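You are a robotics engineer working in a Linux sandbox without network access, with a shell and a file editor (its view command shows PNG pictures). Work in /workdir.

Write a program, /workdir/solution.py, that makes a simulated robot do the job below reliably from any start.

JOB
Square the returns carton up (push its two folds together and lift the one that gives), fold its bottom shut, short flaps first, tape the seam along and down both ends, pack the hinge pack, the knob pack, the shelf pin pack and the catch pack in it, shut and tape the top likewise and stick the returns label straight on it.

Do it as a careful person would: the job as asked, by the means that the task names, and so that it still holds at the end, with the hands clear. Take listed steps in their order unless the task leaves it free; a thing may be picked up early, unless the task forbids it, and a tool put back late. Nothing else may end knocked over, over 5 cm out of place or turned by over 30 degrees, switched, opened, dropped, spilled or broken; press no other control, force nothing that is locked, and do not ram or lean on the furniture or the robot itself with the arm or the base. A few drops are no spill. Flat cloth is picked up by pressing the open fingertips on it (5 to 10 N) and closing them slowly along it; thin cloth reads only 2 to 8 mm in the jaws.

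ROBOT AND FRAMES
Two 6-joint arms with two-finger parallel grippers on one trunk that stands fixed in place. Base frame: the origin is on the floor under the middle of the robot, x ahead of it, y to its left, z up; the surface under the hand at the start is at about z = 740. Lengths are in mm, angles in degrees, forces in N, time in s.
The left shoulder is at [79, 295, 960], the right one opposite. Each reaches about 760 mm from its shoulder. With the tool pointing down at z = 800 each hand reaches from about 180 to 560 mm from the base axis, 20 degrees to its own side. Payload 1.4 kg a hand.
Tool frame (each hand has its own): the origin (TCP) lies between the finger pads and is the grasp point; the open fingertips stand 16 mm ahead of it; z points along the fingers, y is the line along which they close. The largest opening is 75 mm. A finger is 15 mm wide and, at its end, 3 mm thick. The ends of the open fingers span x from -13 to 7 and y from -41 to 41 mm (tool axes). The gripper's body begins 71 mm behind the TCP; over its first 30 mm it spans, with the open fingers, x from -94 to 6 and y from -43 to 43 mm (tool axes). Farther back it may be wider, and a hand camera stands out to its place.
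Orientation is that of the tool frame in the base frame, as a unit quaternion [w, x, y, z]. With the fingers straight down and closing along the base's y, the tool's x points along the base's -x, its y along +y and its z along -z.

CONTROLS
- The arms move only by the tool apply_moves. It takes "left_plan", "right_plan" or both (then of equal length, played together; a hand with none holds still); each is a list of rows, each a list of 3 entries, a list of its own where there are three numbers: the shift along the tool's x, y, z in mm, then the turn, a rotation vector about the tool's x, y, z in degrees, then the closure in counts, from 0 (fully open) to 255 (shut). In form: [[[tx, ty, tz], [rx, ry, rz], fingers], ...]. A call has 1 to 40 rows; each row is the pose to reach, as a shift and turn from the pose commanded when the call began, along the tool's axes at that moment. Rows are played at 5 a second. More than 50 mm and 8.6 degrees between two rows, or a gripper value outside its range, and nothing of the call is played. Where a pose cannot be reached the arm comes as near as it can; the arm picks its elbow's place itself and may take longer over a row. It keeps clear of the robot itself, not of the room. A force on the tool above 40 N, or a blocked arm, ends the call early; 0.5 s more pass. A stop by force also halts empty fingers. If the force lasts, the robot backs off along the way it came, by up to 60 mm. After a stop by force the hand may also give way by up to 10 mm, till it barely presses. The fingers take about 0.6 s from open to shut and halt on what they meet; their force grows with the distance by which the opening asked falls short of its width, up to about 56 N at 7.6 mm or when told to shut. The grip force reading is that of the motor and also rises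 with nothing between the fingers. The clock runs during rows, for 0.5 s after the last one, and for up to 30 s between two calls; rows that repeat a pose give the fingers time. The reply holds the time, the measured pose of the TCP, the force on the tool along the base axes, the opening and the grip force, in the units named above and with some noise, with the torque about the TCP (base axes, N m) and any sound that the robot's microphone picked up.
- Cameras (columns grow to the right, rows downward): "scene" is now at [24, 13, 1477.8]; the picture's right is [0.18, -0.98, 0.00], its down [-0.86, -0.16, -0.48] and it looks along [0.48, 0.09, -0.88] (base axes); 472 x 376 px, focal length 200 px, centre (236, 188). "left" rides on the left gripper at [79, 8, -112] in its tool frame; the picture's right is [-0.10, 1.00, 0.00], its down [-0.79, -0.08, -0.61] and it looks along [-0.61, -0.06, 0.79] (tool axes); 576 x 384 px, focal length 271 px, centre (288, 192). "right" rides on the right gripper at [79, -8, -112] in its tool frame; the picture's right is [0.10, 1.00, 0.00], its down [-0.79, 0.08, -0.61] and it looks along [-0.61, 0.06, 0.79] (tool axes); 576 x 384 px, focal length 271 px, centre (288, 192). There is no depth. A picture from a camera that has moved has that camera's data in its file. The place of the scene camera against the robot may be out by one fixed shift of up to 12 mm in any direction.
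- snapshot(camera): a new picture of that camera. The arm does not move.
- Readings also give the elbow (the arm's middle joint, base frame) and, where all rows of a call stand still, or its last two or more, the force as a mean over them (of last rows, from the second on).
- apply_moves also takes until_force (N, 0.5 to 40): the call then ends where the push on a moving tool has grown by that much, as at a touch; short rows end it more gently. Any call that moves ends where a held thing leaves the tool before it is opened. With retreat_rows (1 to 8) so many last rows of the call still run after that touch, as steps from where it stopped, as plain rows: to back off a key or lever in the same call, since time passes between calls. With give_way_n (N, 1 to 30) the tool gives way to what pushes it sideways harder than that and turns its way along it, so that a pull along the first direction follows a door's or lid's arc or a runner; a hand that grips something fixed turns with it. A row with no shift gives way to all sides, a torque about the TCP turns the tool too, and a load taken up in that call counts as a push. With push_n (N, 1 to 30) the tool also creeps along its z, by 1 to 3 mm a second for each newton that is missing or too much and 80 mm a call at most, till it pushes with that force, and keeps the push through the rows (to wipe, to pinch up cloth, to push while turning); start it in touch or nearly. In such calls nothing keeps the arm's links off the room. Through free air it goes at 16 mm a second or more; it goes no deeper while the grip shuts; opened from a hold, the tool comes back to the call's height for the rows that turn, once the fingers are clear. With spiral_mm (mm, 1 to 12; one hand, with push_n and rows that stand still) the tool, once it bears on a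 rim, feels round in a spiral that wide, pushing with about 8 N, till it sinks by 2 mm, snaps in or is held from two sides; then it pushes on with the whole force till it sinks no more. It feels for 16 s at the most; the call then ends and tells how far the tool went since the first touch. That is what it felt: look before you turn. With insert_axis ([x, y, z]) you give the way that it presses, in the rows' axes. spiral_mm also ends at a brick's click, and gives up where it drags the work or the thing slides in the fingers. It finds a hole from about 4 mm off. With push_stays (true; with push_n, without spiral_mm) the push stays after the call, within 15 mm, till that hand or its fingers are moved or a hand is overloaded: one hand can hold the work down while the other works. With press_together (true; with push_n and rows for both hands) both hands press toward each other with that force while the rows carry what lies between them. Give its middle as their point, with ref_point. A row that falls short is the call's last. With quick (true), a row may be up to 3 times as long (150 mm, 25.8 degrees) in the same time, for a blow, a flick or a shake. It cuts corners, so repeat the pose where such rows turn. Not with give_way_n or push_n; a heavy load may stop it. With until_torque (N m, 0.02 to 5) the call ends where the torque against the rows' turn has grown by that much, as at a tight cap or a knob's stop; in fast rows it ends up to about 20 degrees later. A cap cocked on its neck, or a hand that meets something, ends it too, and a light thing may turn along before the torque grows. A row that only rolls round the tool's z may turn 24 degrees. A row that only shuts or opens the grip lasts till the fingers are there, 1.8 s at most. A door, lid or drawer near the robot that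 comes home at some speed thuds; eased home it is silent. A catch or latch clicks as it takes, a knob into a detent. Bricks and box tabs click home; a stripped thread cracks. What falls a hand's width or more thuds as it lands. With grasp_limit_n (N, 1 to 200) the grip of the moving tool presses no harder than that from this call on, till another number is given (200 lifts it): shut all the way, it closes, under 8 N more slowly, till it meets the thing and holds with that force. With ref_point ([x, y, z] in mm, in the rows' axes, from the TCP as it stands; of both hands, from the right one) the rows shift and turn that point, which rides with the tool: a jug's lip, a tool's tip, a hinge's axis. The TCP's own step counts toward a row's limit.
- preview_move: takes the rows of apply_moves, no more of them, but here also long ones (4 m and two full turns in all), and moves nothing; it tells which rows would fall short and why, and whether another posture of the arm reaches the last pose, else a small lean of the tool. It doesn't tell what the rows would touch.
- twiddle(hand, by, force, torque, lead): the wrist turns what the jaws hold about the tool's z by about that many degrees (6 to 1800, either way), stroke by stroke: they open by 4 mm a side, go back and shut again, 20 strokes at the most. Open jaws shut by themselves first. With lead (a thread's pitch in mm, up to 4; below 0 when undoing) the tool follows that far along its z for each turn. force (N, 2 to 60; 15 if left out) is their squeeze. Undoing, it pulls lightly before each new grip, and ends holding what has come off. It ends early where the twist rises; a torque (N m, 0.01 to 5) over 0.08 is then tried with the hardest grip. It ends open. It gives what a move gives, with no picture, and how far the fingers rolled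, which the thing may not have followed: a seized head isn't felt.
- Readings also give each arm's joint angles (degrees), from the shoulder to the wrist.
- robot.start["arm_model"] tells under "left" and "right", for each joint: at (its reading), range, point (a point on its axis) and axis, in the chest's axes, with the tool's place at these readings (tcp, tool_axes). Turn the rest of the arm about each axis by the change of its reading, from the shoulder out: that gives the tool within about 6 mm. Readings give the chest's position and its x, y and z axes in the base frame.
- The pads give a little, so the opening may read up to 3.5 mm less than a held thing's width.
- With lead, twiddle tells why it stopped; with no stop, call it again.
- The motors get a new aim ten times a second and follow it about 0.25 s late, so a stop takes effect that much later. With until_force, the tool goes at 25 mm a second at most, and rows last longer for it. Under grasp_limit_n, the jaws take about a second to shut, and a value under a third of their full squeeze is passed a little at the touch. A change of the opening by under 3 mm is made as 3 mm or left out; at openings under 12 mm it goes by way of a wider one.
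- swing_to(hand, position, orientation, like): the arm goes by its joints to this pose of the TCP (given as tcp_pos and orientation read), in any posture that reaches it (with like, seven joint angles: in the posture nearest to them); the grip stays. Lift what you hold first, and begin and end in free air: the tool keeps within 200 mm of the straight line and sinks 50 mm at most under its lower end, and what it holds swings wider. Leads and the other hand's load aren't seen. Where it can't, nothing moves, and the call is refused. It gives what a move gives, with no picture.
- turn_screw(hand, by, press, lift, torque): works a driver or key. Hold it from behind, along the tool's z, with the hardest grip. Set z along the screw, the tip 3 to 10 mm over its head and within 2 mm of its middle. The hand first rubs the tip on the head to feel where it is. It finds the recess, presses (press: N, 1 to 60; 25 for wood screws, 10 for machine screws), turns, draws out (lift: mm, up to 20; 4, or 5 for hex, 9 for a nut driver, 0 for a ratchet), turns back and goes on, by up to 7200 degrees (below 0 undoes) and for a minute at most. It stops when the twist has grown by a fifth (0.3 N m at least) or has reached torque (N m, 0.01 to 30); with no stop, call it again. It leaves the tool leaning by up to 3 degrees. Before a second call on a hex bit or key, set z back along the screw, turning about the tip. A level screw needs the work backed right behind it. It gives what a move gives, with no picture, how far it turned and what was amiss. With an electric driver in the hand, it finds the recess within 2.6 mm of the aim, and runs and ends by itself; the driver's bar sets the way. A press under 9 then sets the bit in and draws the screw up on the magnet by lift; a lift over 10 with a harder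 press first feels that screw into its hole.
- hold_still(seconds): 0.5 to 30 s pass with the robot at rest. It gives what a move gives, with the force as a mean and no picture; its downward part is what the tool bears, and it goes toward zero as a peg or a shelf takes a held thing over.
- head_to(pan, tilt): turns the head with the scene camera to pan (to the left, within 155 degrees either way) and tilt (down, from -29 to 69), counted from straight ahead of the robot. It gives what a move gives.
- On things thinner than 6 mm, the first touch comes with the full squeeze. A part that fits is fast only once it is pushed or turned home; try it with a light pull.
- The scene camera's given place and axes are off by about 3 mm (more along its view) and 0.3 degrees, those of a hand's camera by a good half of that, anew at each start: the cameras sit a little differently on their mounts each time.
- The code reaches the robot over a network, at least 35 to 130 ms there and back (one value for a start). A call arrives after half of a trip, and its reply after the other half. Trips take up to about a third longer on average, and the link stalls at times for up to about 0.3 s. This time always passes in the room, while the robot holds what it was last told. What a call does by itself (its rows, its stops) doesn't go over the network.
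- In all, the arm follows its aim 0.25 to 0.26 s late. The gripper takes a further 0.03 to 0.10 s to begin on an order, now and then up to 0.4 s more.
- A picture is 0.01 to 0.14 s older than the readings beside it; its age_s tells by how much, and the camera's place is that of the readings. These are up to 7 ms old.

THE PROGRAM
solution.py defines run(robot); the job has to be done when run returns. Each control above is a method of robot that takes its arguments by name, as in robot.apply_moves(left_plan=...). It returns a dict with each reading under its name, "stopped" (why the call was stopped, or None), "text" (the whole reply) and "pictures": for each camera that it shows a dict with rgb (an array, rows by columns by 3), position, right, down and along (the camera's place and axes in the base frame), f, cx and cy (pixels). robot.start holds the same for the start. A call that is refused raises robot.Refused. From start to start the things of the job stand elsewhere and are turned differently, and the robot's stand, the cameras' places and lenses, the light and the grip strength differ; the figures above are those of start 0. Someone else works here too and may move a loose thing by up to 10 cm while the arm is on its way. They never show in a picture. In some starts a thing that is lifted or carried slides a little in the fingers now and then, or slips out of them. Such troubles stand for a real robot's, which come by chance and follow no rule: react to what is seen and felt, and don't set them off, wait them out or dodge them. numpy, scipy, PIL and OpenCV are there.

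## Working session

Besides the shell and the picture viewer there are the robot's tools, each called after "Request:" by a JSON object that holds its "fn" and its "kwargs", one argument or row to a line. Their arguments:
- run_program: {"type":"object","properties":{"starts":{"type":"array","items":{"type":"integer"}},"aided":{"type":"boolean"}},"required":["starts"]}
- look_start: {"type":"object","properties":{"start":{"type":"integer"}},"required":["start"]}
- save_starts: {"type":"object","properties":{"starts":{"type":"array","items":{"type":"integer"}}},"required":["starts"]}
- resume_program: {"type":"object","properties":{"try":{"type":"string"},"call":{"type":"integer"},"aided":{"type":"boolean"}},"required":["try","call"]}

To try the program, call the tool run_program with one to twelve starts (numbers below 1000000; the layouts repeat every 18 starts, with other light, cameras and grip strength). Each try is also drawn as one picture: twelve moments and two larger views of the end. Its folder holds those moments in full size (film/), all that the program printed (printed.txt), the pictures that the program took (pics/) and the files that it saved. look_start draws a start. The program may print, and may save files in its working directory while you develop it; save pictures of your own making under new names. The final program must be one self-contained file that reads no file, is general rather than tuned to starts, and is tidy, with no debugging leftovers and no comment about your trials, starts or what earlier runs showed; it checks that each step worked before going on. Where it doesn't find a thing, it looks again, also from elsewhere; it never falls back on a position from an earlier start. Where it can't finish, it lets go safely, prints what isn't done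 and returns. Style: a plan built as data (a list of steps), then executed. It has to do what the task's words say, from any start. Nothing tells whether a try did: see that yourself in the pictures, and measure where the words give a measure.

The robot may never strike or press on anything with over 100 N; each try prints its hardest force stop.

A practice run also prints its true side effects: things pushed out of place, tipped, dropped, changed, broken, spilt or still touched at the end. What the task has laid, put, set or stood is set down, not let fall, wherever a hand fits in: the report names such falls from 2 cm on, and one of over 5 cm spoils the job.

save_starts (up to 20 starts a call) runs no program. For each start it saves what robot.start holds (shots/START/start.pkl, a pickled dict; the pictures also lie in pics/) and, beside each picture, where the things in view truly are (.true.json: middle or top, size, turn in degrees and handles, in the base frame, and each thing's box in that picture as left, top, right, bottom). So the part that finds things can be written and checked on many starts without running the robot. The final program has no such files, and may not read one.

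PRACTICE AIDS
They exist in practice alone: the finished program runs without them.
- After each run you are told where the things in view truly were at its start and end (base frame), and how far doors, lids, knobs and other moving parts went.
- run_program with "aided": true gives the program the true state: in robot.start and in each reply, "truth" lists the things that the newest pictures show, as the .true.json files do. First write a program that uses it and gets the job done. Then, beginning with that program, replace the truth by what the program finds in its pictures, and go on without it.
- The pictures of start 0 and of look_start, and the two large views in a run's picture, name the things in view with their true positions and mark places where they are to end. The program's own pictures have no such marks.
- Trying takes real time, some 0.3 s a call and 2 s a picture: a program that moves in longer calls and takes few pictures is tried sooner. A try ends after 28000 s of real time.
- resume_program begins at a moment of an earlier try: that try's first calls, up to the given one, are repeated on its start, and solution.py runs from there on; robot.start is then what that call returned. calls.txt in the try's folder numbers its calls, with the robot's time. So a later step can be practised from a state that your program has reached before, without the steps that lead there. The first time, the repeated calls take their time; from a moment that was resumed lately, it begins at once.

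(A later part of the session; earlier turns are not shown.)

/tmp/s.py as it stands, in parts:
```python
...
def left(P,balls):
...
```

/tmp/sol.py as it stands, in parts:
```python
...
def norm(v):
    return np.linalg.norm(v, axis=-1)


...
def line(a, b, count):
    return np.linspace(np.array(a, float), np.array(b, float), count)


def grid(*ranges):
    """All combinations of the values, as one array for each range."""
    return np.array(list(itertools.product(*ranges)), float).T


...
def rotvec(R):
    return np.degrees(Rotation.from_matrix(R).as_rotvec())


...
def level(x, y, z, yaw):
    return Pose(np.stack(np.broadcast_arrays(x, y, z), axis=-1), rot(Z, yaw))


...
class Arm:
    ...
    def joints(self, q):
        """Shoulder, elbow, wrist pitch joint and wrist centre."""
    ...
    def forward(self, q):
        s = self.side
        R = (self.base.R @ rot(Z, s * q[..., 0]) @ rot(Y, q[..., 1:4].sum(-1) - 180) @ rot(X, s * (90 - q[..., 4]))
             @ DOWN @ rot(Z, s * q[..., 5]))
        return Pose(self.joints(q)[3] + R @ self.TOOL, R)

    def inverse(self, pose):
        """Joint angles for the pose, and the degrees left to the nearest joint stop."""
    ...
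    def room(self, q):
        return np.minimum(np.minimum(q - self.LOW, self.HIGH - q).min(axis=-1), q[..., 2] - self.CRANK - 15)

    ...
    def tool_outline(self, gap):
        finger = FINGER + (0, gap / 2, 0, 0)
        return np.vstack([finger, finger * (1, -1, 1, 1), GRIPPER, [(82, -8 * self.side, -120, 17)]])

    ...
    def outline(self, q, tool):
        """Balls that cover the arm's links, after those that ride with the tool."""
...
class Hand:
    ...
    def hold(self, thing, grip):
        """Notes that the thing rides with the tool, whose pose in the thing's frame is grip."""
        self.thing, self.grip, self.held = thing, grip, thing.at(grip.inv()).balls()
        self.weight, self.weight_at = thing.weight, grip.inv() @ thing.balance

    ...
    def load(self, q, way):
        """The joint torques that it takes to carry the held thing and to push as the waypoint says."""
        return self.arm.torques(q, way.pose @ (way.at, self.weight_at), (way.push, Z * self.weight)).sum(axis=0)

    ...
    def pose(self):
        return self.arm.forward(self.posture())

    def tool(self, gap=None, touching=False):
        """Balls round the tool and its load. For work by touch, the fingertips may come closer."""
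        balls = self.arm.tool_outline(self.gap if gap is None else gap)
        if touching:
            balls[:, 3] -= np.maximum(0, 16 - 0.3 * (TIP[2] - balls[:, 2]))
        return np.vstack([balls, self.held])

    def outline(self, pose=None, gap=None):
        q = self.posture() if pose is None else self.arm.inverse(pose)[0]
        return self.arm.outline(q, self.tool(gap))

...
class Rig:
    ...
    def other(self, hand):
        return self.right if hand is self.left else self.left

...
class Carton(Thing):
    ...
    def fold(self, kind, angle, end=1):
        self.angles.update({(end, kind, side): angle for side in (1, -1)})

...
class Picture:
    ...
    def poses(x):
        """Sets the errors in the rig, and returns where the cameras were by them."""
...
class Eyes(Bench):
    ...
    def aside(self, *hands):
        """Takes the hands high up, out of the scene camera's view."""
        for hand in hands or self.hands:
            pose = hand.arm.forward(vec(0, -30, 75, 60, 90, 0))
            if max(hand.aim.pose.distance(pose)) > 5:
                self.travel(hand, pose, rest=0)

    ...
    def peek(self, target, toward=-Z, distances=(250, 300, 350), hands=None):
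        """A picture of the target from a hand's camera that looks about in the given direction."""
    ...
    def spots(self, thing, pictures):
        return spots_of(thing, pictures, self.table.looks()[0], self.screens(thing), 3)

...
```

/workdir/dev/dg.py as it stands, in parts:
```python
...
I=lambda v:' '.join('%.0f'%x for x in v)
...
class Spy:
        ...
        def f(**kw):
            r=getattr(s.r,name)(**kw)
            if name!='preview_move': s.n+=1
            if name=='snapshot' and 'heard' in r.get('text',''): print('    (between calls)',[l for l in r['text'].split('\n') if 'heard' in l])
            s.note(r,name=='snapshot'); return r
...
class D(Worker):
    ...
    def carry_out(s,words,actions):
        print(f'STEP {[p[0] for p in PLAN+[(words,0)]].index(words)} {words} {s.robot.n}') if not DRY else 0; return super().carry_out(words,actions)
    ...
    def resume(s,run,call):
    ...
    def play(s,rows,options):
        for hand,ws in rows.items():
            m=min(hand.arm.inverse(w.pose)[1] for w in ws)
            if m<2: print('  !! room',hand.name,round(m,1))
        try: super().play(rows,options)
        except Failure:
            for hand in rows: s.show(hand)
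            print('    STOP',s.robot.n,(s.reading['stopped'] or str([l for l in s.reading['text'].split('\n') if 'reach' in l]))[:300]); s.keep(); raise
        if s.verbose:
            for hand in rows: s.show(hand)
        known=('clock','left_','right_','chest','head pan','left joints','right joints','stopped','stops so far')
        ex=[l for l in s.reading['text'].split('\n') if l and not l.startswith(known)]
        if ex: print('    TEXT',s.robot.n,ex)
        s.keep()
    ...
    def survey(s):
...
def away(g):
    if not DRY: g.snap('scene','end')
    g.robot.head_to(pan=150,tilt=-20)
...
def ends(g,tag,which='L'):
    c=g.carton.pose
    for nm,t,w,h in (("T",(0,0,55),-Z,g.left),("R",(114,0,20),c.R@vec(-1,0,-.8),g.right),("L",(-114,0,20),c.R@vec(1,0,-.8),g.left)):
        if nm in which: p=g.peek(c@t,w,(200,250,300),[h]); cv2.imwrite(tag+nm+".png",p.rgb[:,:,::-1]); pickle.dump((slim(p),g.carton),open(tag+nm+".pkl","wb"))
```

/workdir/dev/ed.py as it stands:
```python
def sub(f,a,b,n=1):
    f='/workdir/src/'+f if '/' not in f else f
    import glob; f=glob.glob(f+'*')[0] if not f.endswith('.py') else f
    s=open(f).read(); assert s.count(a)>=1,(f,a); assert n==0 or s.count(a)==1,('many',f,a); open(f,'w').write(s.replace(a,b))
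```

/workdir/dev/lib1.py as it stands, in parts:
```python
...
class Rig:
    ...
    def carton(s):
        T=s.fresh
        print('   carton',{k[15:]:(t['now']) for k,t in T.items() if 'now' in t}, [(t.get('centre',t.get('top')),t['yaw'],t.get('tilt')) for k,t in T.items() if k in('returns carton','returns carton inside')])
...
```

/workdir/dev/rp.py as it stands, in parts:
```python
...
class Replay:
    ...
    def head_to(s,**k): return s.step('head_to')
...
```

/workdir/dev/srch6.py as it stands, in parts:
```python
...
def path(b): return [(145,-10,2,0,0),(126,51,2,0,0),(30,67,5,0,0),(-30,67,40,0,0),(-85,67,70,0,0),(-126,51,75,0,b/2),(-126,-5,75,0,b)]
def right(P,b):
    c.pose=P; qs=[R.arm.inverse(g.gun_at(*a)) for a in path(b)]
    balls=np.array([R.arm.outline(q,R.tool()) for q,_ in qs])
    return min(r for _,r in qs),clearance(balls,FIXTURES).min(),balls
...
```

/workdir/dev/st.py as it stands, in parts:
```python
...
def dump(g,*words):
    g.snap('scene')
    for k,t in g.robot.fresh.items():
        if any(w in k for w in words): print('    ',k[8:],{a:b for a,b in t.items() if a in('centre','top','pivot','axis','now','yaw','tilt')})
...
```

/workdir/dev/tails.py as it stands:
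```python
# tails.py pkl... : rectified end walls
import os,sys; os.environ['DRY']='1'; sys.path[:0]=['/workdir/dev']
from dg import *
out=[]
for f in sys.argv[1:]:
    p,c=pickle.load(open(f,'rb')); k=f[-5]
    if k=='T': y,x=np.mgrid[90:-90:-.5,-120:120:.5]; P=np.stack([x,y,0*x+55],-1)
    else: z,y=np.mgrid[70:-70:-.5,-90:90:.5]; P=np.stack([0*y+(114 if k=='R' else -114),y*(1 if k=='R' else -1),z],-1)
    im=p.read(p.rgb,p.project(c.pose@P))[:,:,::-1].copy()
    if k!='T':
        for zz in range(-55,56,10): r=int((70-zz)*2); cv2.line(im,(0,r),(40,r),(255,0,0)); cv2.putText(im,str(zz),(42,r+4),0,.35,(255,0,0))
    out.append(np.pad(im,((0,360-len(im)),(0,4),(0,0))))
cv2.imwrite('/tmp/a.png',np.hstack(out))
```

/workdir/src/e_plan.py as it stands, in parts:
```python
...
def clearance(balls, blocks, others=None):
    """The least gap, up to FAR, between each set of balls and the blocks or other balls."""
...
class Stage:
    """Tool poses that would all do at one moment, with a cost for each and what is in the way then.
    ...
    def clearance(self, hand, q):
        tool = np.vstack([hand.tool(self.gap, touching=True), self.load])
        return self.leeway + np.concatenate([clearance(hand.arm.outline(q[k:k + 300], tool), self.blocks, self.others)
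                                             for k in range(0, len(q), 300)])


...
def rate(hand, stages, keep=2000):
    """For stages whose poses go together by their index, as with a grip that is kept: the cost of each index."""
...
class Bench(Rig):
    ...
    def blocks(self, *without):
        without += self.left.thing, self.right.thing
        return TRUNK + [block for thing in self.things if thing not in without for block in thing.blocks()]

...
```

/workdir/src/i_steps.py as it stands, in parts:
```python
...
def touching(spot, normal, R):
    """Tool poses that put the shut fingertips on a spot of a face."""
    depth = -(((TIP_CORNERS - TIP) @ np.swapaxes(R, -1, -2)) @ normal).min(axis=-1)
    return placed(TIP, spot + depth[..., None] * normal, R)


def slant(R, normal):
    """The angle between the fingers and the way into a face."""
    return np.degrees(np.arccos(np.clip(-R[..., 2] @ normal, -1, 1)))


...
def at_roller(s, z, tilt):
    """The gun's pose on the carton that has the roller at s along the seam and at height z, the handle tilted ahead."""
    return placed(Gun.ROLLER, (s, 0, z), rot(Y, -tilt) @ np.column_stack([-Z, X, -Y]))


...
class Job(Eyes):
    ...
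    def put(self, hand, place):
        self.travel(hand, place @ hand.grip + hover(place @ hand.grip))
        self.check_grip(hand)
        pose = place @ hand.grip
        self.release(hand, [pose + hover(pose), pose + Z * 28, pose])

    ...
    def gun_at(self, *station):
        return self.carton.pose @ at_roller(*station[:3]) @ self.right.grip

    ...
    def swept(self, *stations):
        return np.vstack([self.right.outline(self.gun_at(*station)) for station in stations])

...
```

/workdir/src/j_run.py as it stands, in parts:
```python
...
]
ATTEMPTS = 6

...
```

View /tmp/a.png

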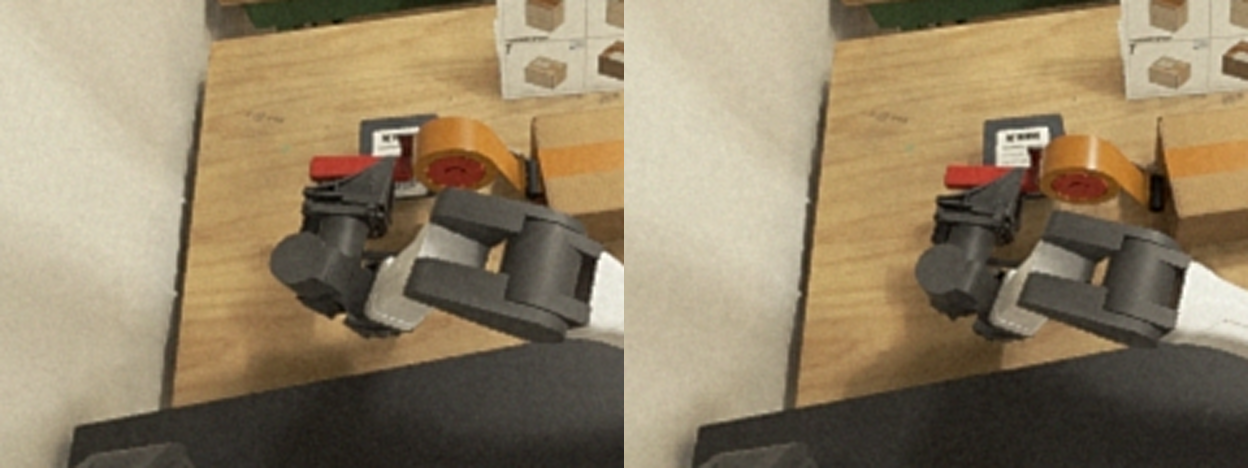

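```bash
cd /workdir; sed -i 's/m=min(hand.arm.inverse(w.pose)\[1\] for w in ws)/m=min([hand.arm.inverse(w.pose)[1] for w in ws]+[99])/' dev/dg.py; tail -4 runs/107_start19/calls.txt | cut -c1-400; ls runs/107_start19 | tr '\n' ' ' | cut -c1-300; tail -3 runs/107_start19/printed.txt | cut -c1-300; python3 - <<'EOF'
import os,sys; os.environ['DRY']='1'; sys.path[:0]=['/workdir/dev']
from dg import *
mem={}
with open('/workdir/runs/107_start19/states.pk','rb') as f:
    while f.peek(1):
        k,v=pickle.load(f); mem[k]=v
T,st=pickle.loads(zlib.decompress(mem[max(mem)])); print(max(mem))
import importlib.machinery as M; dr=M.SourceFileLoader('dr','/workdir/dr').load_module()
g=D(dr.Dry(1)); g.resume('107_start19',max(mem)); L,R=g.hands
last = (-126, 36, 80, 7, 0), (-126, 12, 73, 7, 0), (-126, -12, 66, 7, 0)
import dg; dg.LOUD=-1; dg.WHY='hold'
pin = g.pin(L, grid((-90, -60, -30, 0, 30, 60, 90), (-66, -45, 45, 66)).T, g.swept(*last))
q=L.arm.inverse(pin+Z*25)[0]; print(I(q),I(R.q),I(g.carton.pose.inv()@(pin@TIP)))
a=L.outline(pin+Z*25,0); b=R.outline(); d=norm(a[:,None,:3]-b[:,:3])-a[:,None,3]-b[:,3]
for k in np.argsort(d,axis=None)[:5]: i,j=np.unravel_index(k,d.shape); print('%.0f'%d[i,j],i-len(a),j-len(b),I(a[i]),'|',I(b[j]))
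EOF
```

```text
675 1247.2 s snapshot
676 1253.0 s apply_moves
677 1253.8 s apply_moves
678 1254.7 s apply_moves
calls.txt film film.png log.txt look627.pk look632.pk look635.pk look640.pk look643.pk pics printed.txt solution.py states.pk 
  File "/workdir/dev/dg.py", line 95, in play
    m=min(hand.arm.inverse(w.pose)[1] for w in ws)
ValueError: min() iterable argument is empty
674
  plan l hold the carton: cost 5 room 21 clear 13

       3 other 192 -8 1017 63 ball 180/190 273 69 1090 68 tool 472 -163 865 2 -6 -8
47 59 45 40 72 -56 66 60 87 -52 166 -77 -60 66 60
3 -11 -9 248 96 1098 72 | 192 1 1014 63
5 -10 -9 273 69 1098 68 | 192 1 1014 63
7 -11 -8 248 96 1098 72 | 202 24 989 58
8 -10 -10 273 69 1098 68 | 181 -23 1039 68
9 -11 -10 248 96 1098 72 | 181 -23 1039 68
```

```bash
cd /workdir; python3 - <<'EOF'
import sys; sys.path.insert(0,'dev')
from ed import sub
sub('e_','''    sizes = np.digitize(others[:, 3], (3, 12, 20, 40, 58)) if''','''    sizes = np.digitize(others[:, 3], (3, 12, 20, 40, 52, 60, 65, 70)) if''')
EOF
cat > /tmp/t1.py <<'EOF'
import os,sys; os.environ['DRY']='1'; sys.path[:0]=['/workdir/dev','/workdir']
from dg import *
import importlib.machinery as M; dr=M.SourceFileLoader('dr','/workdir/dr').load_module()
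g=D(dr.Dry(1)); g.survey(); c=g.carton; c.lean=0; c.fold(0,90); c.fold(1,90); c.fold(0,90,-1); c.fold(1,90,-1)
g.things=[g.table,c,g.gun,g.feeder,g.leaflet]; g.gun.pose=level(350,-660,769,20); g.right.hold(g.gun,WORK_GRIP); g.right.gap=22
for x,y,z,yaw in [(400,-230,795,-94),(400,-200,795,-90),(420,-180,795,-90),(420,-150,795,-86),(440,-150,795,-86),(440,-130,795,-82),(430,-122,874,-85),(400,-160,874,-85)]:
  print(x,y,z,yaw,end=': ')
  for last in ([(-126,36,85),(-126,-6,72)],[(-126,36,80),(-126,-6,68)]):
    c.pose=level(x,y,z,yaw); others=g.swept(*last); o=[]
    print('trunk %.0f feed %.0f'%(clearance(others,TRUNK),clearance(others,g.feeder.blocks())),end=' ')
    for lim in (52,62):
      R=ATTITUDES[slant(ATTITUDES,Z)<lim]; spots=grid((-90,-60,-20,30),(-66,0,66)).T
      index,spot=grid(range(len(R)),range(len(spots))).astype(int); top=np.column_stack([spots,np.full(len(spots),55)])
      stage=Stage(c.pose@touching(top[spot],Z,R[index]),slant(R[index],Z)**2/600,g.blocks(),0,others,shifts=[Z*25])
      cost=rate(g.left,[stage],keep=20000); p=stage.poses[cost.argmin()]; q,room=g.left.arm.inverse(p)
      print('pin %.0f %s s%.0f r%.0f c%.0f;'%(cost.min(),I(spots[spot[cost.argmin()]]),slant(p.R,Z),room,stage.clearance(g.left,q[None])[0]),end=' ')
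    print('|',end=' ')
  print()
EOF
python3 /tmp/t1.py
```

```text
400 -230 795 -94: trunk 25 feed 17 pin 1 -60 -66 s30 r29 c16; pin 1 -60 -66 s30 r29 c16; | trunk 35 feed 25 pin 3 -60 66 s40 r24 c16; pin 3 -60 66 s40 r24 c16; | 
400 -200 795 -90: trunk 8 feed 12 pin 0 -90 -66 s10 r23 c15; pin 0 -90 -66 s10 r23 c15; | trunk 17 feed 17 pin 1 -90 -66 s20 r36 c16; pin 1 -90 -66 s20 r36 c16; | 
420 -180 795 -90: trunk 18 feed 2 pin 0 -60 -66 s10 r23 c16; pin 0 -60 -66 s10 r23 c16; | trunk 30 feed 6 pin 0 -90 -66 s10 r23 c16; pin 0 -90 -66 s10 r23 c16; | 
420 -150 795 -86: trunk 1 feed -1 pin 0 -90 -66 s10 r27 c16; pin 0 -90 -66 s10 r27 c16; | trunk 13 feed 0 pin 0 -90 -66 s10 r26 c16; pin 0 -90 -66 s10 r26 c16; | 
440 -150 795 -86: trunk 12 feed -5 pin 0 -90 -66 s10 r24 c16; pin 0 -90 -66 s10 r24 c16; | trunk 25 feed -2 pin 0 -90 -66 s10 r25 c16; pin 0 -90 -66 s10 r25 c16; | 
440 -130 795 -82: trunk -3 feed -9 pin 0 -90 -66 s10 r27 c16; pin 0 -90 -66 s10 r27 c16; | trunk 9 feed -8 pin 0 -90 -66 s10 r26 c16; pin 0 -90 -66 s10 r26 c16; | 
430 -122 874 -85: trunk 40 feed 40 pin 1 -90 -66 s20 r26 c16; pin 1 -90 -66 s20 r26 c16; | trunk 40 feed 40 pin 1 -90 -66 s20 r26 c16; pin 1 -90 -66 s20 r26 c16; | 
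400 -160 874 -85: trunk 31 feed 40 pin 1 -90 -66 s20 r26 c16; pin 1 -90 -66 s20 r26 c16; | trunk 33 feed 40 pin 1 -60 -66 s20 r31 c16; pin 1 -60 -66 s20 r31 c16; | 
```

```bash
cd /workdir; python3 - <<'EOF'
import sys; sys.path.insert(0,'dev')
from ed import sub
sub('i_','''        return np.vstack([self.right.outline(self.gun_at(*station)) for station in stations])''','''        return np.vstack([self.right.outline(self.gun_at(*station)) for station in stations]) + (0, 0, 0, 6)''')
sub('i_',"grid((-90, -60, -30, 0, 30, 60, 90), (-66, -45, 45, 66)).T","grid((-85, -55, -20, 30), (-64, 0, 64)).T")
EOF
```

```text
(no output)
```

Request:
{"fn": "resume_program", "kwargs": {
  "try": "099_start19",
  "call": 623,
  "aided": true
}}

```text
start 19: the program crashed; ended at 1264 s after 61 calls; force stops 0; side effects: rc gun is still touched; picture: runs/108_start19/film.png
truly, at the start (base frame, mm): returns carton middle [297.0, -224.0, 742.0], turned -53.0 degrees; hinge pack middle [470.0, 201.0, 760.0], turned -104.0 degrees; returns carton inside top [259.0, -252.0, 823.0], turned -53.0 degrees; knob pack middle [254.0, 265.0, 759.0], turned -139.0 degrees; shelf pin pack middle [241.0, 73.0, 755.0], turned -28.0 degrees; catch pack middle [359.0, 131.0, 757.0], turned 85.0 degrees; returns label middle [464.0, 65.0, 815.0], turned -94.0 degrees; returns carton left wall middle [279.0, -200.0, 748.0], turned to 2.0 degrees (shut 90.0, open 0.0); returns carton left top flap middle [351.0, -146.0, 748.0], turned to 0.0 degrees (shut 90.0, open 0.0); returns carton front top flap middle [372.0, -168.0, 742.0], turned to 0.0 degrees (shut 90.0, open 0.0); returns carton left bottom flap middle [207.0, -254.0, 748.0], turned to 0.0 degrees (shut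 90.0, open 0.0); returns carton front bottom flap middle [222.0, -280.0, 742.0], turned to 0.0 degrees (shut 90.0, open 0.0); returns carton back wall middle [392.0, -353.0, 751.0], turned to 178.0 degrees (shut 90.0, open 0.0); returns carton back top flap middle [468.0, -296.0, 751.0], turned to 0.0 degrees (shut 90.0, open 0.0); returns carton back bottom flap middle [317.0, -409.0, 751.0], turned to 0.0 degrees (shut 90.0, open 0.0); label feeder middle [490.0, 63.0, 777.0], turned -94.0 degrees
truly, at the end (base frame, mm): returns carton middle [482.0, -235.0, 795.0], turned -94.0 degrees; returns label middle [464.0, 65.0, 815.0], turned -94.0 degrees; red tape gun middle [416.0, 35.0, 962.0], turned -95.0 degrees; returns carton left top flap middle [405.0, -159.0, 844.0], turned to 90.0 degrees (shut 90.0, open 0.0); returns carton front top flap middle [441.0, -232.0, 848.0], turned to 90.3 degrees (shut 90.0, open 0.0); returns carton back top flap middle [359.0, -227.0, 848.0], turned to 90.3 degrees (shut 90.0, open 0.0); returns carton left wall middle [407.0, -118.0, 795.0], turned to 89.6 degrees (shut 90.0, open 0.0); label feeder middle [490.0, 63.0, 777.0], turned -94.0 degrees; returns carton back wall middle [318.0, -225.0, 795.0], turned to 90.4 degrees (shut 90.0, open 0.0); carton leaflet middle [685.0, -330.0, 873.0], turned -95.0 degrees
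truly, parts that move: returns carton left wall turns from 90 (shut) to 0 (open) degrees: 2 at the start, 2 to 89.6 on the way, 89.6 at the end; returns carton left top flap turns from 90 (shut) to 0 (open) degrees: 0 at the start, 0 to 90 on the way, 90 at the end; returns carton front top flap turns from 90 (shut) to 0 (open) degrees: 0 at the start, 0 to 90.3 on the way, 90.3 at the end; returns carton left bottom flap turns from 90 (shut) to 0 (open) degrees: 0 at the start, 0 to 0 on the way, 0 at the end; returns carton front bottom flap turns from 90 (shut) to 0 (open) degrees: 0 at the start, 0 to 0 on the way, 0 at the end; returns carton back wall turns from 90 (shut) to 0 (open) degrees: 178 at the start, 90.4 to 178 on the way, 90.4 at the end; returns carton back top flap turns from 90 (shut) to 0 (open) degrees: 0 at the start, 0 to 90.3 on the way, 90.3 at the end; returns carton back bottom flap turns from 90 (shut) to 0 (open) degrees: 0 at the start, 0 to 0 on the way, 0 at the end
Traceback (most recent call last):
  File "solution.py", line 5, in run
    try: g.tape()
         ~~~~~~^^
  File "/workdir/src/i_steps.py", line 724, in tape
    self.go(left, pin, Way(pin, push=-16 * Z, at=TIP), step=8, rest=1)
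    ~~~~~~~^^^^^^^^^^^^^^^^^^^^^^^^^^^^^^^^^^^^^^^^^^^^^^^^^^^^^^^^^^^
  File "/workdir/src/c_rig.py", line 98, in go
    self.move({hand: ways}, **options)
    ~~~~~~~~~^^^^^^^^^^^^^^^^^^^^^^^^^
  File "/workdir/src/c_rig.py", line 119, in move
    self.play({hand: ways + ways[-1:] * rest for hand, ways in rows.items()}, options)
    ~~~~~~~~~^^^^^^^^^^^^^^^^^^^^^^^^^^^^^^^^^^^^^^^^^^^^^^^^^^^^^^^^^^^^^^^^^^^^^^^^^
  File "/workdir/dev/dg.py", line 97, in play
    try: super().play(rows,options)
         ~~~~~~~~~~~~^^^^^^^^^^^^^^
  File "/workdir/src/c_rig.py", line 147, in play
    return self.play({hand: [row[hand][1] for row in part[int(short[1]):] + queue] for hand in rows}, options)
           ~~~~~~~~~^^^^^^^^^^^^^^^^^^^^^^^^^^^^^^^^^^^^^^^^^^^^^^^^^^^^^^^^^^^^^^^^^^^^^^^^^^^^^^^^^^^^^^^^^^
  File "/workdir/dev/dg.py", line 97, in play
    try: super().play(rows,options)
         ~~~~~~~~~~~~^^^^^^^^^^^^^^
  File "/workdir/src/c_rig.py", line 146, in play
    raise Failure("a move was cut short: " + (self.reading["stopped"] or "out of reach"))
a_geo.Failure: a move was cut short: out of reach

During handling of the above exception, another exception occurred:

Traceback (most recent call last):
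  File "solution.py", line 6, in run
    except Failure as e: print(e); g.free_hands()
                                   ~~~~~~~~~~~~^^
  File "/workdir/src/j_run.py", line 56, in free_hands
    self.put(hand, hand.thing.rest)
    ~~~~~~~~^^^^^^^^^^^^^^^^^^^^^^^
  File "/workdir/src/i_steps.py", line 161, in put
    self.travel(hand, place @ hand.grip + hover(place @ hand.grip))
    ~~~~~~~~~~~^^^^^^^^^^^^^^^^^^^^^^^^^^^^^^^^^^^^^^^^^^^^^^^^^^^^
  File "/workdir/dev/dg.py", line 129, in travel
    try: super().travel(hand,pose,*a,**k)
         ~~~~~~~~~~~~~~^^^^^^^^^^^^^^^^^^
  File "/workdir/src/e_plan.py", line 177, in travel
    raise Failure(f"no free way for the {hand.name} hand")
a_geo.Failure: no free way for the right hand
```

```bash
cd /workdir; ./lg 1 110 | grep -v "look\|slip" | tail -n +26; d=$(ls -d runs/* | tail -1); python3 dev/tails.py $d/eL.pkl $d/eR.pkl $d/eT.pkl
```

```text
   677 roll true -133 1 37 t79 | fk -140 -1 42 t80 | aim -138 -2 40 F 4 -1 -1 c -4 -2 2
[680] l p=470 -165 885 e=0 0 0|0 0 0 F=1 -1 1 g=0/42 q=47 55 52 37 71 -70
    STOP 680 ['left hand out of reach, approached as far as the arm can: row 1 (row 1: the arm would meet the 
[680] l p=470 -165 885 e=0 0 0|0 0 0 F=1 -1 1 g=0/42 q=47 55 52 37 71 -70
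    STOP 680 ['left hand out of reach, approached as far as the arm can: row 1 (row 1: the arm would meet the 
a move was cut short: out of reach
   NOWAY from 419 90 957 room 12 {'other': 8}
   NOWAY to 308 -694 834 room 22 {}
Traceback (most recent call last):
  File "/workdir/dev/tails.py", line 6, in <module>
    p,c=pickle.load(open(f,'rb')); k=f[-5]
                    ~~~~^^^^^^^^
FileNotFoundError: [Errno 2] No such file or directory: 'runs/108_start19/eL.pkl'
```

View /tmp/a.png

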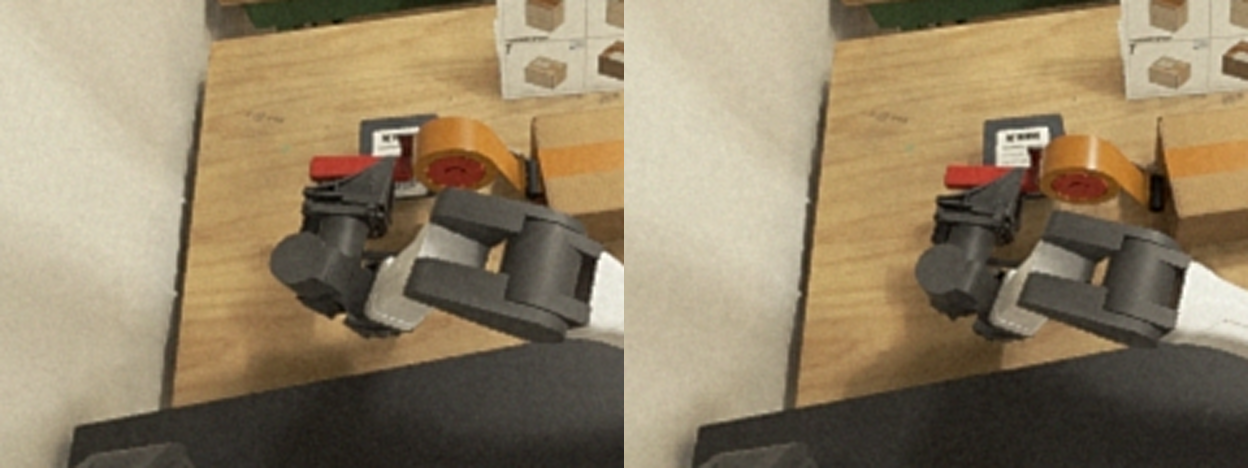

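```bash
cd /workdir; grep STOP runs/108_start19/log.txt | head -1; python3 - <<'EOF'
import os,sys; os.environ['DRY']='1'; sys.path[:0]=['/workdir/dev']
from dg import *
import importlib.machinery as M; dr=M.SourceFileLoader('dr','/workdir/dr').load_module()
g=D(dr.Dry(1)); g.resume('108_start19',680); L,R=g.hands
print(I(L.q),I(R.q),I(L.nominal.inverse(L.sent)[0]),I(R.nominal.inverse(R.sent)[0]))
for a,b in ((L.outline(),R.outline()),[h.nominal.outline(h.nominal.inverse(h.sent)[0],h.tool()) for h in g.hands]):
  d=norm(a[:,None,:3]-b[:,:3])-a[:,None,3]-b[:,3]
  for k in np.argsort(d,axis=None)[:3]: i,j=np.unravel_index(k,d.shape); print('%.0f'%d[i,j],i-len(a),j-len(b),I(a[i]),'|',I(b[j]))
  print([I(p) for p in L.arm.joints(L.q)],[I(p) for p in R.arm.joints(R.q)])
EOF
ls runs/108_start19/film | tr '\n' ' '
```

```text
    STOP 680 ['left hand out of reach, approached as far as the arm can: row 1 (row 1: the arm would meet the other arm; short by 16.0 mm and 1.0 degrees)']
47 55 52 37 71 -70 66 60 88 -53 166 -78 47 55 52 37 71 -70 66 60 88 -53 167 -80
4 -10 -9 263 71 1103 68 | 191 -1 1015 63
5 -10 -10 263 71 1103 68 | 181 -24 1041 68
6 -11 -9 239 97 1105 72 | 191 -1 1015 63
['69 286 958', '215 127 1111', '387 -57 1098', '418 -89 1038'] ['70 -281 959', '160 -71 1092', '234 96 918', '264 163 912']
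8 -10 -9 270 73 1105 68 | 192 -2 1018 63
10 -11 -9 245 99 1107 72 | 192 -2 1018 63
11 -10 -10 270 73 1105 68 | 182 -26 1043 68
['69 286 958', '215 127 1111', '387 -57 1098', '418 -89 1038'] ['70 -281 959', '160 -71 1092', '234 96 918', '264 163 912']
00_1172s.png 01_1190s.png 02_1207s.png 03_1210s.png 04_1213s.png 05_1217s.png 06_1221s.png 07_1237s.png 08_1241s.png 09_1244s.png 10_1247s.png 11_1264s.png 
```

```bash
cd /workdir; cat > /tmp/t1.py <<'EOF'
import os,sys; os.environ['DRY']='1'; sys.path[:0]=['/workdir/dev','/workdir']
from dg import *
import importlib.machinery as M; dr=M.SourceFileLoader('dr','/workdir/dr').load_module()
g=D(dr.Dry(1)); g.survey(); c=g.carton; c.lean=0; c.fold(0,90); c.fold(1,90); c.fold(0,90,-1); c.fold(1,90,-1)
g.things=[g.table,c,g.gun,g.feeder,g.leaflet]; g.gun.pose=level(350,-660,769,20); g.right.hold(g.gun,WORK_GRIP); g.right.gap=22; L=g.left
for x,y,z,yaw in [(400,-230,795,-94),(400,-210,795,-94),(400,-200,795,-90),(420,-180,795,-90),(440,-150,795,-86),(430,-122,874,-85)]:
  print(x,y,z,yaw,end=': ')
  for last in ([(-140,36,90),(-126,36,90),(-126,-6,77)],[(-140,36,85),(-126,36,85),(-126,-6,72)],[(-140,36,80),(-126,36,80),(-126,-6,68)]):
    c.pose=level(x,y,z,yaw); others=g.swept(*last)-(0,0,0,6); o=[]
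    print('T%.0f F%.0f'%(clearance(others,TRUNK),clearance(others,g.feeder.blocks())),end=' ')
    R=ATTITUDES[slant(ATTITUDES,Z)<62]; spots=grid((-95,-60,-20,30,80),(-70,0,70)).T
    index,spot=grid(range(len(R)),range(len(spots))).astype(int); top=np.column_stack([spots,np.full(len(spots),55)])
    poses=c.pose@touching(top[spot],Z,R[index]); q,room=L.arm.inverse(poses); ok=np.flatnonzero(room>10)
    gap=np.minimum(*[Stage(poses,0,g.blocks(),0,others).clearance(L,L.arm.inverse(poses[ok]+Z*dz)[0]) for dz in (0,25)])
    gap2=np.minimum(*[Stage(poses,0,[],0,others).clearance(L,L.arm.inverse(poses[ok]+Z*dz)[0]) for dz in (0,25)])*(gap>10)
    k=ok[gap2.argmax()]
    print('c%.0f %s s%.0f r%.0f;'%(gap2.max(),I(spots[spot[k]]),slant(poses[k].R,Z),room[k]),end=' | ')
  print()
EOF
python3 /tmp/t1.py
```

```text
400 -230 795 -94: T15 F7 c40 -20 70 s40 r11; | T25 F17 c27 -20 0 s40 r30; | T35 F25 c17 -60 70 s40 r22; | 
400 -210 795 -94: T11 F4 c40 -20 0 s30 r16; | T23 F11 c36 -20 70 s40 r16; | T36 F18 c25 -20 0 s40 r34; | 
400 -200 795 -90: T-4 F5 c40 -20 -70 s20 r22; | T7 F12 c40 -20 0 s30 r20; | T17 F17 c38 -20 70 s40 r30; | 
420 -180 795 -90: T3 F-4 c40 -60 -70 s20 r26; | T16 F2 c40 -60 -70 s20 r26; | T29 F6 c40 -20 0 s30 r21; | 
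440 -150 795 -86: T-5 F-9 c40 -95 -70 s0 r18; | T9 F-5 c40 -95 -70 s0 r12; | T22 F-2 c40 -20 -70 s20 r24; | 
430 -122 874 -85: T30 F40 c40 -60 -70 s10 r17; | T40 F40 c40 -20 -70 s20 r14; | T40 F40 c40 -20 -70 s20 r14; | 
```

```bash
cd /workdir; python3 - <<'EOF'
import sys; sys.path.insert(0,'dev')
from ed import sub
sub('i_',"for station in stations]) + (0, 0, 0, 6)","for station in stations]) + (0, 0, 0, 12)")
sub('i_','''(-80, 63, 80, 0, -8), (-104, 63, 80, 0, -8),
                  (-110, 66, 80, 0, -1), (-140, 66, 80, 0, 0), (-140, 36, 80, 0, 0))
        last = (-126, 36, 80, 7, 0), (-126, 12, 73, 7, 0), (-126, -12, 66, 7, 0)
        pin = self.pin(left, grid((-85, -55, -20, 30), (-64, 0, 64)).T, self.swept(*last))''','''(-80, 63, 84, 0, -8), (-104, 63, 85, 0, -8),
                  (-110, 66, 85, 0, -1), (-140, 66, 85, 0, 0), (-140, 36, 85, 0, 0))
        last = (-126, 36, 85, 7, 0), (-126, 15, 79, 7, 0), (-126, -6, 72, 7, 0)
        pin = self.pin(left, grid((-85, -55, -20, 30), (-64, 0, 64)).T, self.swept((-140, 36, 85), *last))''')
sub('i_',"self.gun_at(-130, -8, 66)","self.gun_at(-130, -4, 72)")
sub('i_',"((-140, -8, 55), (-175, 10, 40)","((-140, -4, 55), (-175, 15, 40)")
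sub('i_',"stations = (165, -14, 3), (126, 65, 3), (-10, 64, 30), (-80, 63, 84), (-126, -20, 85), (-175, 10, 40)","stations = (165, 0, 3), (126, 65, 3), (-10, 64, 30), (-80, 63, 84), (-140, 36, 85), (-126, -6, 72), (-175, 15, 40)")
sub('j_','''        for hand in self.hands:
            if hand.thing in self.things:
                self.put(hand, hand.thing.rest)
''','''        for hand in self.hands:
            if hand.thing in self.things:
                self.aside(self.other(hand))
                self.put(hand, hand.thing.rest)
''')
EOF
cat > solution.py <<'EOF'
import sys; sys.path.insert(0,'/workdir/dev')
from dg import *
def run(robot):
    g=D(robot); g.cheat=False; g.resume('099_start19',623)
    g.carry_out('tape',[('tape',)])
    ends(g,'e','TRL'); away(g)
EOF
sed -i 's/^ATTEMPTS = 6/ATTEMPTS = 2/' src/j_run.py
```

```text
(no output)
```

Request:
{"fn": "resume_program", "kwargs": {
  "try": "099_start19",
  "call": 623,
  "aided": true
}}

```text
start 19: the program ran to its end; ended at 1385 s after 128 calls; force stops 0; side effects: rc gun is still touched; picture: runs/109_start19/film.png
truly, at the start (base frame, mm): returns carton middle [297.0, -224.0, 742.0], turned -53.0 degrees; hinge pack middle [470.0, 201.0, 760.0], turned -104.0 degrees; returns carton inside top [259.0, -252.0, 823.0], turned -53.0 degrees; knob pack middle [254.0, 265.0, 759.0], turned -139.0 degrees; shelf pin pack middle [241.0, 73.0, 755.0], turned -28.0 degrees; catch pack middle [359.0, 131.0, 757.0], turned 85.0 degrees; returns label middle [464.0, 65.0, 815.0], turned -94.0 degrees; returns carton left wall middle [279.0, -200.0, 748.0], turned to 2.0 degrees (shut 90.0, open 0.0); returns carton left top flap middle [351.0, -146.0, 748.0], turned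 to 0.0 degrees (shut 90.0, open 0.0); returns carton front top flap middle [372.0, -168.0, 742.0], turned to 0.0 degrees (shut 90.0, open 0.0); returns carton left bottom flap middle [207.0, -254.0, 748.0], turned to 0.0 degrees (shut 90.0, open 0.0); returns carton front bottom flap middle [222.0, -280.0, 742.0], turned to 0.0 degrees (shut 90.0, open 0.0); returns carton back wall middle [392.0, -353.0, 751.0], turned to 178.0 degrees (shut 90.0, open 0.0); returns carton back top flap middle [468.0, -296.0, 751.0], turned to 0.0 degrees (shut 90.0, open 0.0); returns carton back bottom flap middle [317.0, -409.0, 751.0], turned to 0.0 degrees (shut 90.0, open 0.0); label feeder middle [490.0, 63.0, 777.0], turned -94.0 degrees
truly, at the end (base frame, mm): returns carton middle [480.0, -236.0, 795.0], turned -99.0 degrees; red tape gun middle [285.0, -317.0, 1246.0], turned 176.0 degrees; returns carton left top flap middle [411.0, -153.0, 844.0], turned to 90.0 degrees (shut 90.0, open 0.0); returns carton left wall middle [417.0, -113.0, 795.0], turned to 89.7 degrees (shut 90.0, open 0.0); returns carton back top flap middle [359.0, -217.0, 848.0], turned to 90.2 degrees (shut 90.0, open 0.0); returns carton front top flap middle [440.0, -230.0, 848.0], turned to 90.3 degrees (shut 90.0, open 0.0); returns carton back wall middle [318.0, -211.0, 795.0], turned to 90.3 degrees (shut 90.0, open 0.0); carton leaflet middle [685.0, -330.0, 873.0], turned -95.0 degrees
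truly, parts that move: returns carton left wall turns from 90 (shut) to 0 (open) degrees: 2 at the start, 2 to 89.7 on the way, 89.7 at the end; returns carton left top flap turns from 90 (shut) to 0 (open) degrees: 0 at the start, 0 to 90 on the way, 90 at the end; returns carton front top flap turns from 90 (shut) to 0 (open) degrees: 0 at the start, 0 to 90.3 on the way, 90.3 at the end; returns carton left bottom flap turns from 90 (shut) to 0 (open) degrees: 0 at the start, 0 to 0 on the way, 0 at the end; returns carton front bottom flap turns from 90 (shut) to 0 (open) degrees: 0 at the start, 0 to 0 on the way, 0 at the end; returns carton back wall turns from 90 (shut) to 0 (open) degrees: 178 at the start, 90.3 to 178 on the way, 90.3 at the end; returns carton back top flap turns from 90 (shut) to 0 (open) degrees: 0 at the start, 0 to 90.3 on the way, 90.2 at the end; returns carton back bottom flap turns from 90 (shut) to 0 (open) degrees: 0 at the start, 0 to 0 on the way, 0 at the end
```

```bash
cd /workdir; sed -i 's/^ATTEMPTS = 2/ATTEMPTS = 6/' src/j_run.py; ./lg 1 110 | grep -v "look\|slip" | tail -n +27; d=$(ls -d runs/* | tail -1); rm /tmp/a.png; python3 dev/tails.py $d/eL.pkl $d/eR.pkl $d/eT.pkl
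```

```text
[677] l p=402 -198 872 e=0 0 0|0 0 0 F=0 -2 2 g=0/42 q=47 57 54 34 71 49
    STOP 677 ['left hand out of reach, approached as far as the arm can: row 4 (row 4: the arm would meet the 
tape: a move was cut short: out of reach
    anchor left 4 2 -4 -> 1 -2 3 False
== recovered at call 696, clock 1295, real 281, cpu 10
   718 roll true 140 -8 20 t1 | fk 138 -6 19 t3 | aim 140 0 24 F 2 2 -3 c -7 -3 4
   720 roll true 143 -2 26 t2 | fk 138 -1 25 t3 | aim 141 4 28 F 0 -3 -5 c -7 -3 4
    TEXT 721 ['heard: rip']
   722 roll true 124 1 26 t2 | fk 124 3 24 t3 | aim 126 5 27 F 10 1 -3 c -7 -3 4
    TEXT 723 ['heard: rip']
   724 roll true 125 4 45 t2 | fk 124 6 45 t3 | aim 126 3 45 F 5 1 -7 c -7 -3 4
   726 roll true 118 -1 71 t1 | fk 115 -2 70 t1 | aim 128 -2 71 F -1 1 -7 c -7 -3 4
   728 roll true 109 3 74 t2 | fk 103 2 72 t2 | aim 108 -0 70 F 1 2 -2 c -7 -3 4
    TEXT 729 ['heard: rip']
   730 roll true 113 -8 63 t4 | fk 105 1 69 t3 | aim 103 -2 66 F 1 1 4 c -7 -3 4
   732 roll true 123 -45 33 t17 | fk 111 -36 38 t16 | aim 40 -2 66 F 10 -2 -5 c -7 -3 4
   734 roll true 125 -47 29 t20 | fk 109 -40 33 t18 | aim 30 2 66 F 11 -2 -6 c -7 -3 4
   736 roll true 126 -47 27 t22 | fk 107 -40 31 t19 | aim 21 8 66 F 10 -3 -5 c -7 -3 4
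    TEXT 737 ['heard: snap']
   738 roll true 123 -46 22 t22 | fk 101 -41 27 t20 | aim 12 13 66 F 12 -4 -3 c -9 -2 4
tape: the tape gun is stuck
```

View /tmp/a.png

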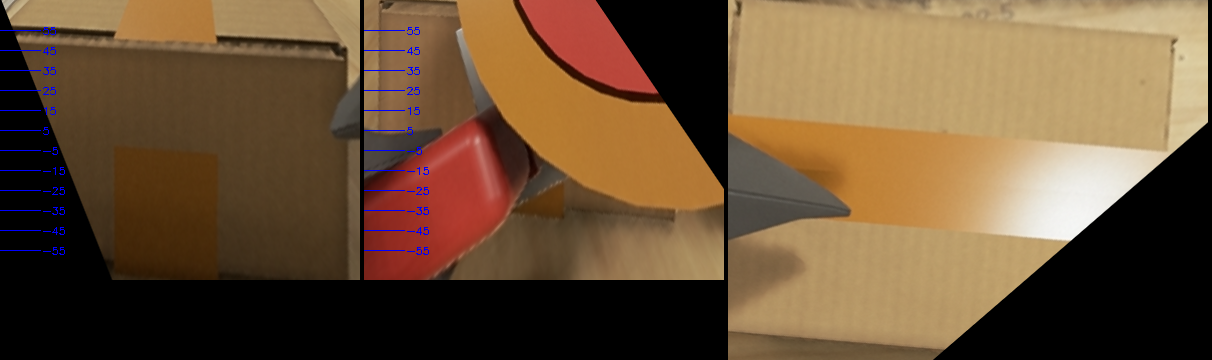

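```bash
cd /workdir; cat > solution.py <<'EOF'
import sys; sys.path.insert(0,'/workdir/dev')
from dg import *
def run(robot):
    g=D(robot); L,R=g.hands; rng=np.random.default_rng(1); data=[]; t0=time.time()
    A=ATTITUDES[slant(ATTITUDES,Z)<55]
    def row(h,q): p=h.sent.inv()@h.nominal.forward(q); return [p.p.tolist(),rotvec(p.R).tolist(),255 if h is L else 180]
    qa=vec(0,-10,75,60,90,0)
    while len(data)<330 and time.time()-t0<420:
        c=level(rng.uniform(390,450),rng.uniform(-250,-130),rng.choice([795,795,874]),rng.uniform(-96,-82))
        st=[(-140,36,85),(-126,-6,72),(-126,36,85),(-100,66,85),(30,66,3)][rng.integers(5)]
        qr,room=R.nominal.inverse(c@at_roller(*st)@WORK_GRIP)
        if room<5 or clearance(R.nominal.outline(qr,R.tool(22)),TRUNK)<12: continue
        p=c@touching(vec(rng.uniform(-100,60),rng.uniform(-75,75),55),Z,A[rng.integers(len(A))])
        dz=np.r_[150,np.arange(100,-41,-5)]; ql,room=L.nominal.inverse(p+dz[:,None]*Z)
        if room.min()<4: continue
        gap=clearance(L.nominal.outline(ql,L.tool(0)),[],R.nominal.outline(qr,R.tool(22)))
        if gap[0]<39 or gap[1]<30 or gap.min()>10: continue
        Lq=[(L.q+qa)/2,qa,qa,qa,qa,*line(qa,ql[0],5)[1:-1],*ql]; Rq=[*line(R.q,qr,6)[1:]]; Rq+=[qr]*(len(Lq)-len(Rq))
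        try: t=robot.preview_move(left_plan=[row(L,q) for q in Lq],right_plan=[row(R,q) for q in Rq])['text']
        except robot.Refused as e: t='REF '+str(e)
        data.append((np.array(Lq),qr,t))
        if len(data)<4: print(t[:500])
    pickle.dump(data,open('arms.pk','wb')); print(len(data),time.time()-t0); robot.head_to(pan=150,tilt=-20)
EOF
```

```text
(no output)
```

Request:
{"fn": "run_program", "kwargs": {
  "starts": [5],
  "aided": true
}}

```text
start 5: the program ran to its end; ended at 96 s after 331 calls; force stops 0; side effects: none; picture: runs/110_start5/film.png
truly, at the start (base frame, mm): returns carton middle [393.0, -97.0, 742.0], turned -90.0 degrees; hinge pack middle [292.0, 218.0, 760.0], turned 31.0 degrees; returns carton inside top [346.0, -97.0, 823.0], turned -90.0 degrees; knob pack middle [344.0, 339.0, 759.0], turned 170.0 degrees; shelf pin pack middle [500.0, 291.0, 755.0], turned 85.0 degrees; catch pack middle [422.0, 123.0, 757.0], turned 173.0 degrees; returns label middle [558.0, 144.0, 815.0], turned -94.0 degrees; returns carton left bottom flap middle [304.0, -67.0, 748.0], turned to 0.0 degrees (shut 90.0, open 0.0); returns carton front bottom flap middle [300.0, -97.0, 742.0], turned to 0.0 degrees (shut 90.0, open 0.0); returns carton left wall middle [394.0, -67.0, 748.0], turned to 2.0 degrees (shut 90.0, open 0.0); returns carton back bottom flap middle [299.0, -257.0, 751.0], turned to 0.0 degrees (shut 90.0, open 0.0); returns carton back wall middle [393.0, -257.0, 751.0], turned to 178.0 degrees (shut 90.0, open 0.0); returns carton left top flap middle [483.0, -67.0, 748.0], turned to 0.0 degrees (shut 90.0, open 0.0); returns carton front top flap middle [487.0, -97.0, 742.0], turned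 to 0.0 degrees (shut 90.0, open 0.0); returns carton back top flap middle [487.0, -257.0, 751.0], turned to 0.0 degrees (shut 90.0, open 0.0); label feeder middle [583.0, 142.0, 777.0], turned -94.0 degrees
truly, at the end (base frame, mm): returns carton middle [393.0, -97.0, 742.0], turned -90.0 degrees; hinge pack middle [292.0, 218.0, 760.0], turned 31.0 degrees; returns carton inside top [346.0, -97.0, 823.0], turned -90.0 degrees; knob pack middle [344.0, 339.0, 759.0], turned 170.0 degrees; shelf pin pack middle [500.0, 291.0, 755.0], turned 85.0 degrees; catch pack middle [422.0, 123.0, 757.0], turned 173.0 degrees; returns label middle [558.0, 144.0, 815.0], turned -94.0 degrees; returns carton left bottom flap middle [304.0, -67.0, 748.0], turned to 0.0 degrees (shut 90.0, open 0.0); returns carton front bottom flap middle [300.0, -97.0, 742.0], turned to 0.0 degrees (shut 90.0, open 0.0); returns carton left wall middle [394.0, -67.0, 748.0], turned to 2.0 degrees (shut 90.0, open 0.0); returns carton back bottom flap middle [299.0, -257.0, 751.0], turned to 0.0 degrees (shut 90.0, open 0.0); returns carton back wall middle [393.0, -257.0, 751.0], turned to 178.0 degrees (shut 90.0, open 0.0); returns carton left top flap middle [483.0, -67.0, 748.0], turned to 0.0 degrees (shut 90.0, open 0.0); returns carton front top flap middle [487.0, -97.0, 742.0], turned to 0.0 degrees (shut 90.0, open 0.0); returns carton back top flap middle [487.0, -257.0, 751.0], turned to 0.0 degrees (shut 90.0, open 0.0); label feeder middle [583.0, 142.0, 777.0], turned -94.0 degrees
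truly, parts that move: returns carton left bottom flap turns from 90 (shut) to 0 (open) degrees: 0 at the start, 0 to 0 on the way, 0 at the end; returns carton front bottom flap turns from 90 (shut) to 0 (open) degrees: 0 at the start, 0 to 0 on the way, 0 at the end; returns carton left wall turns from 90 (shut) to 0 (open) degrees: 2 at the start, 2 to 2 on the way, 2 at the end; returns carton back bottom flap turns from 90 (shut) to 0 (open) degrees: 0 at the start, 0 to 0 on the way, 0 at the end; returns carton back wall turns from 90 (shut) to 0 (open) degrees: 178 at the start, 178 to 178 on the way, 178 at the end; returns carton left top flap turns from 90 (shut) to 0 (open) degrees: 0 at the start, 0 to 0 on the way, 0 at the end; returns carton front top flap turns from 90 (shut) to 0 (open) degrees: 0 at the start, 0 to 0 on the way, 0 at the end; returns carton back top flap turns from 90 (shut) to 0 (open) degrees: 0 at the start, 0 to 0 on the way, 0 at the end
```

```bash
cd /workdir; ./lg 1 330 | head -12
```

```text
/workdir/runs/110_start5
left hand would fall short: row 22, 23, 24, 25, 26, 27, 28, 29, 30, 31, 32, 33, 34, 35, 36, 37, 38 (row 22: the arm would meet the other arm; short by 4.0 mm and 0.0 degrees; no clear posture reaches the last pose from here; it does with the tool turned by [-10.0, -20.0, 20.0] degrees about the base axes)
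left hand would fall short: row 18, 19, 20, 21, 22, 23, 24, 25, 26, 27, 28, 29, 30, 31, 32, 33, 34, 35, 36, 37, 38 (row 18: the arm would meet the other arm; short by 7.0 mm and 0.0 degrees; no clear posture reaches the last pose from here; it does with the tool turned by [6.0, -29.0, 4.0] degrees about the base axes)
every row is in reach
330 193.20432686805725
```

```bash
cd /workdir; cat > dev/arms.py <<'EOF'
import os,sys; os.environ['DRY']='1'; sys.path[:0]=['/workdir/dev']
from dg import *
data=pickle.load(open('/workdir/runs/110_start5/arms.pk','rb')); L,R=Arm('left'),Arm('right')
free,hit=[],[]
for Lq,qr,t in data:
    if t.startswith('every'): free.append((Lq[-1],qr)); continue
    m=re.match(r'left hand would fall short: row (\d+).*?other arm',t)
    if not m or 'right hand' in t or int(m[1])<10: continue
    k=int(m[1])-1; free.append((Lq[k-1],qr)); hit.append((Lq[k],qr))
free,hit=np.array(free),np.array(hit)
def gaps(Q):
    o=[]
    for a,b in Q:
        a,b=L.outline(a,L.tool_outline(0)),R.outline(b,R.tool_outline(22)); d=norm(a[:,None,:3]-b[:,:3])-a[:,None,3]-b[:,3]; i,j=np.unravel_index(d.argmin(),d.shape); o.append((d.min(),i-len(a),j-len(b)))
    return np.array(o)
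if __name__=='__main__':
    print(len(free),len(hit)); h=gaps(hit); print(np.percentile(h[:,0],[0,10,25,50,75,90,100]))
    for k in sorted({(i,j) for _,i,j in h}):
        v=h[(h[:,1]==k[0])&(h[:,2]==k[1]),0]; print(I(k),len(v),I([v.min(),np.median(v),v.max()]),end=' | ')
EOF
python3 dev/arms.py
```

```text
330 240
[-20.9  -8.3  -1.3   7.2  19.1  29.3  41.7]
-46 -10 1 37 37 37 | -42 -11 1 37 37 37 | -24 -11 1 30 30 30 | -23 -85 1 17 17 17 | -23 -57 1 16 16 16 | -23 -11 3 18 19 25 | -23 -10 2 34 35 36 | -16 -16 3 2 10 28 | -16 -11 3 33 37 41 | -10 -10 1 0 0 0 | -10 -2 1 9 9 9 | -9 -11 2 -19 -12 -6 | -9 -10 12 -6 -2 0 | -9 -9 10 -18 -1 4 | -9 -8 2 -14 -5 4 | -9 -2 4 -14 -10 4 | -8 -11 34 -21 -5 8 | -8 -10 27 -3 3 16 | -8 -9 1 -0 -0 -0 | -8 -3 1 -14 -14 -14 | -8 -2 2 -10 -1 7 | -7 -11 59 -10 8 25 | -7 -10 21 -2 24 30 | -7 -9 1 -12 -12 -12 | -7 -8 1 -12 -12 -12 | -7 -7 1 -10 -10 -10 | -7 -2 1 4 4 4 | -6 -11 30 9 24 40 | -6 -10 5 22 31 35 | -6 -9 2 28 30 31 | -6 -8 1 2 2 2 | -6 -7 1 3 3 3 | -5 -11 4 17 34 42 | 
```

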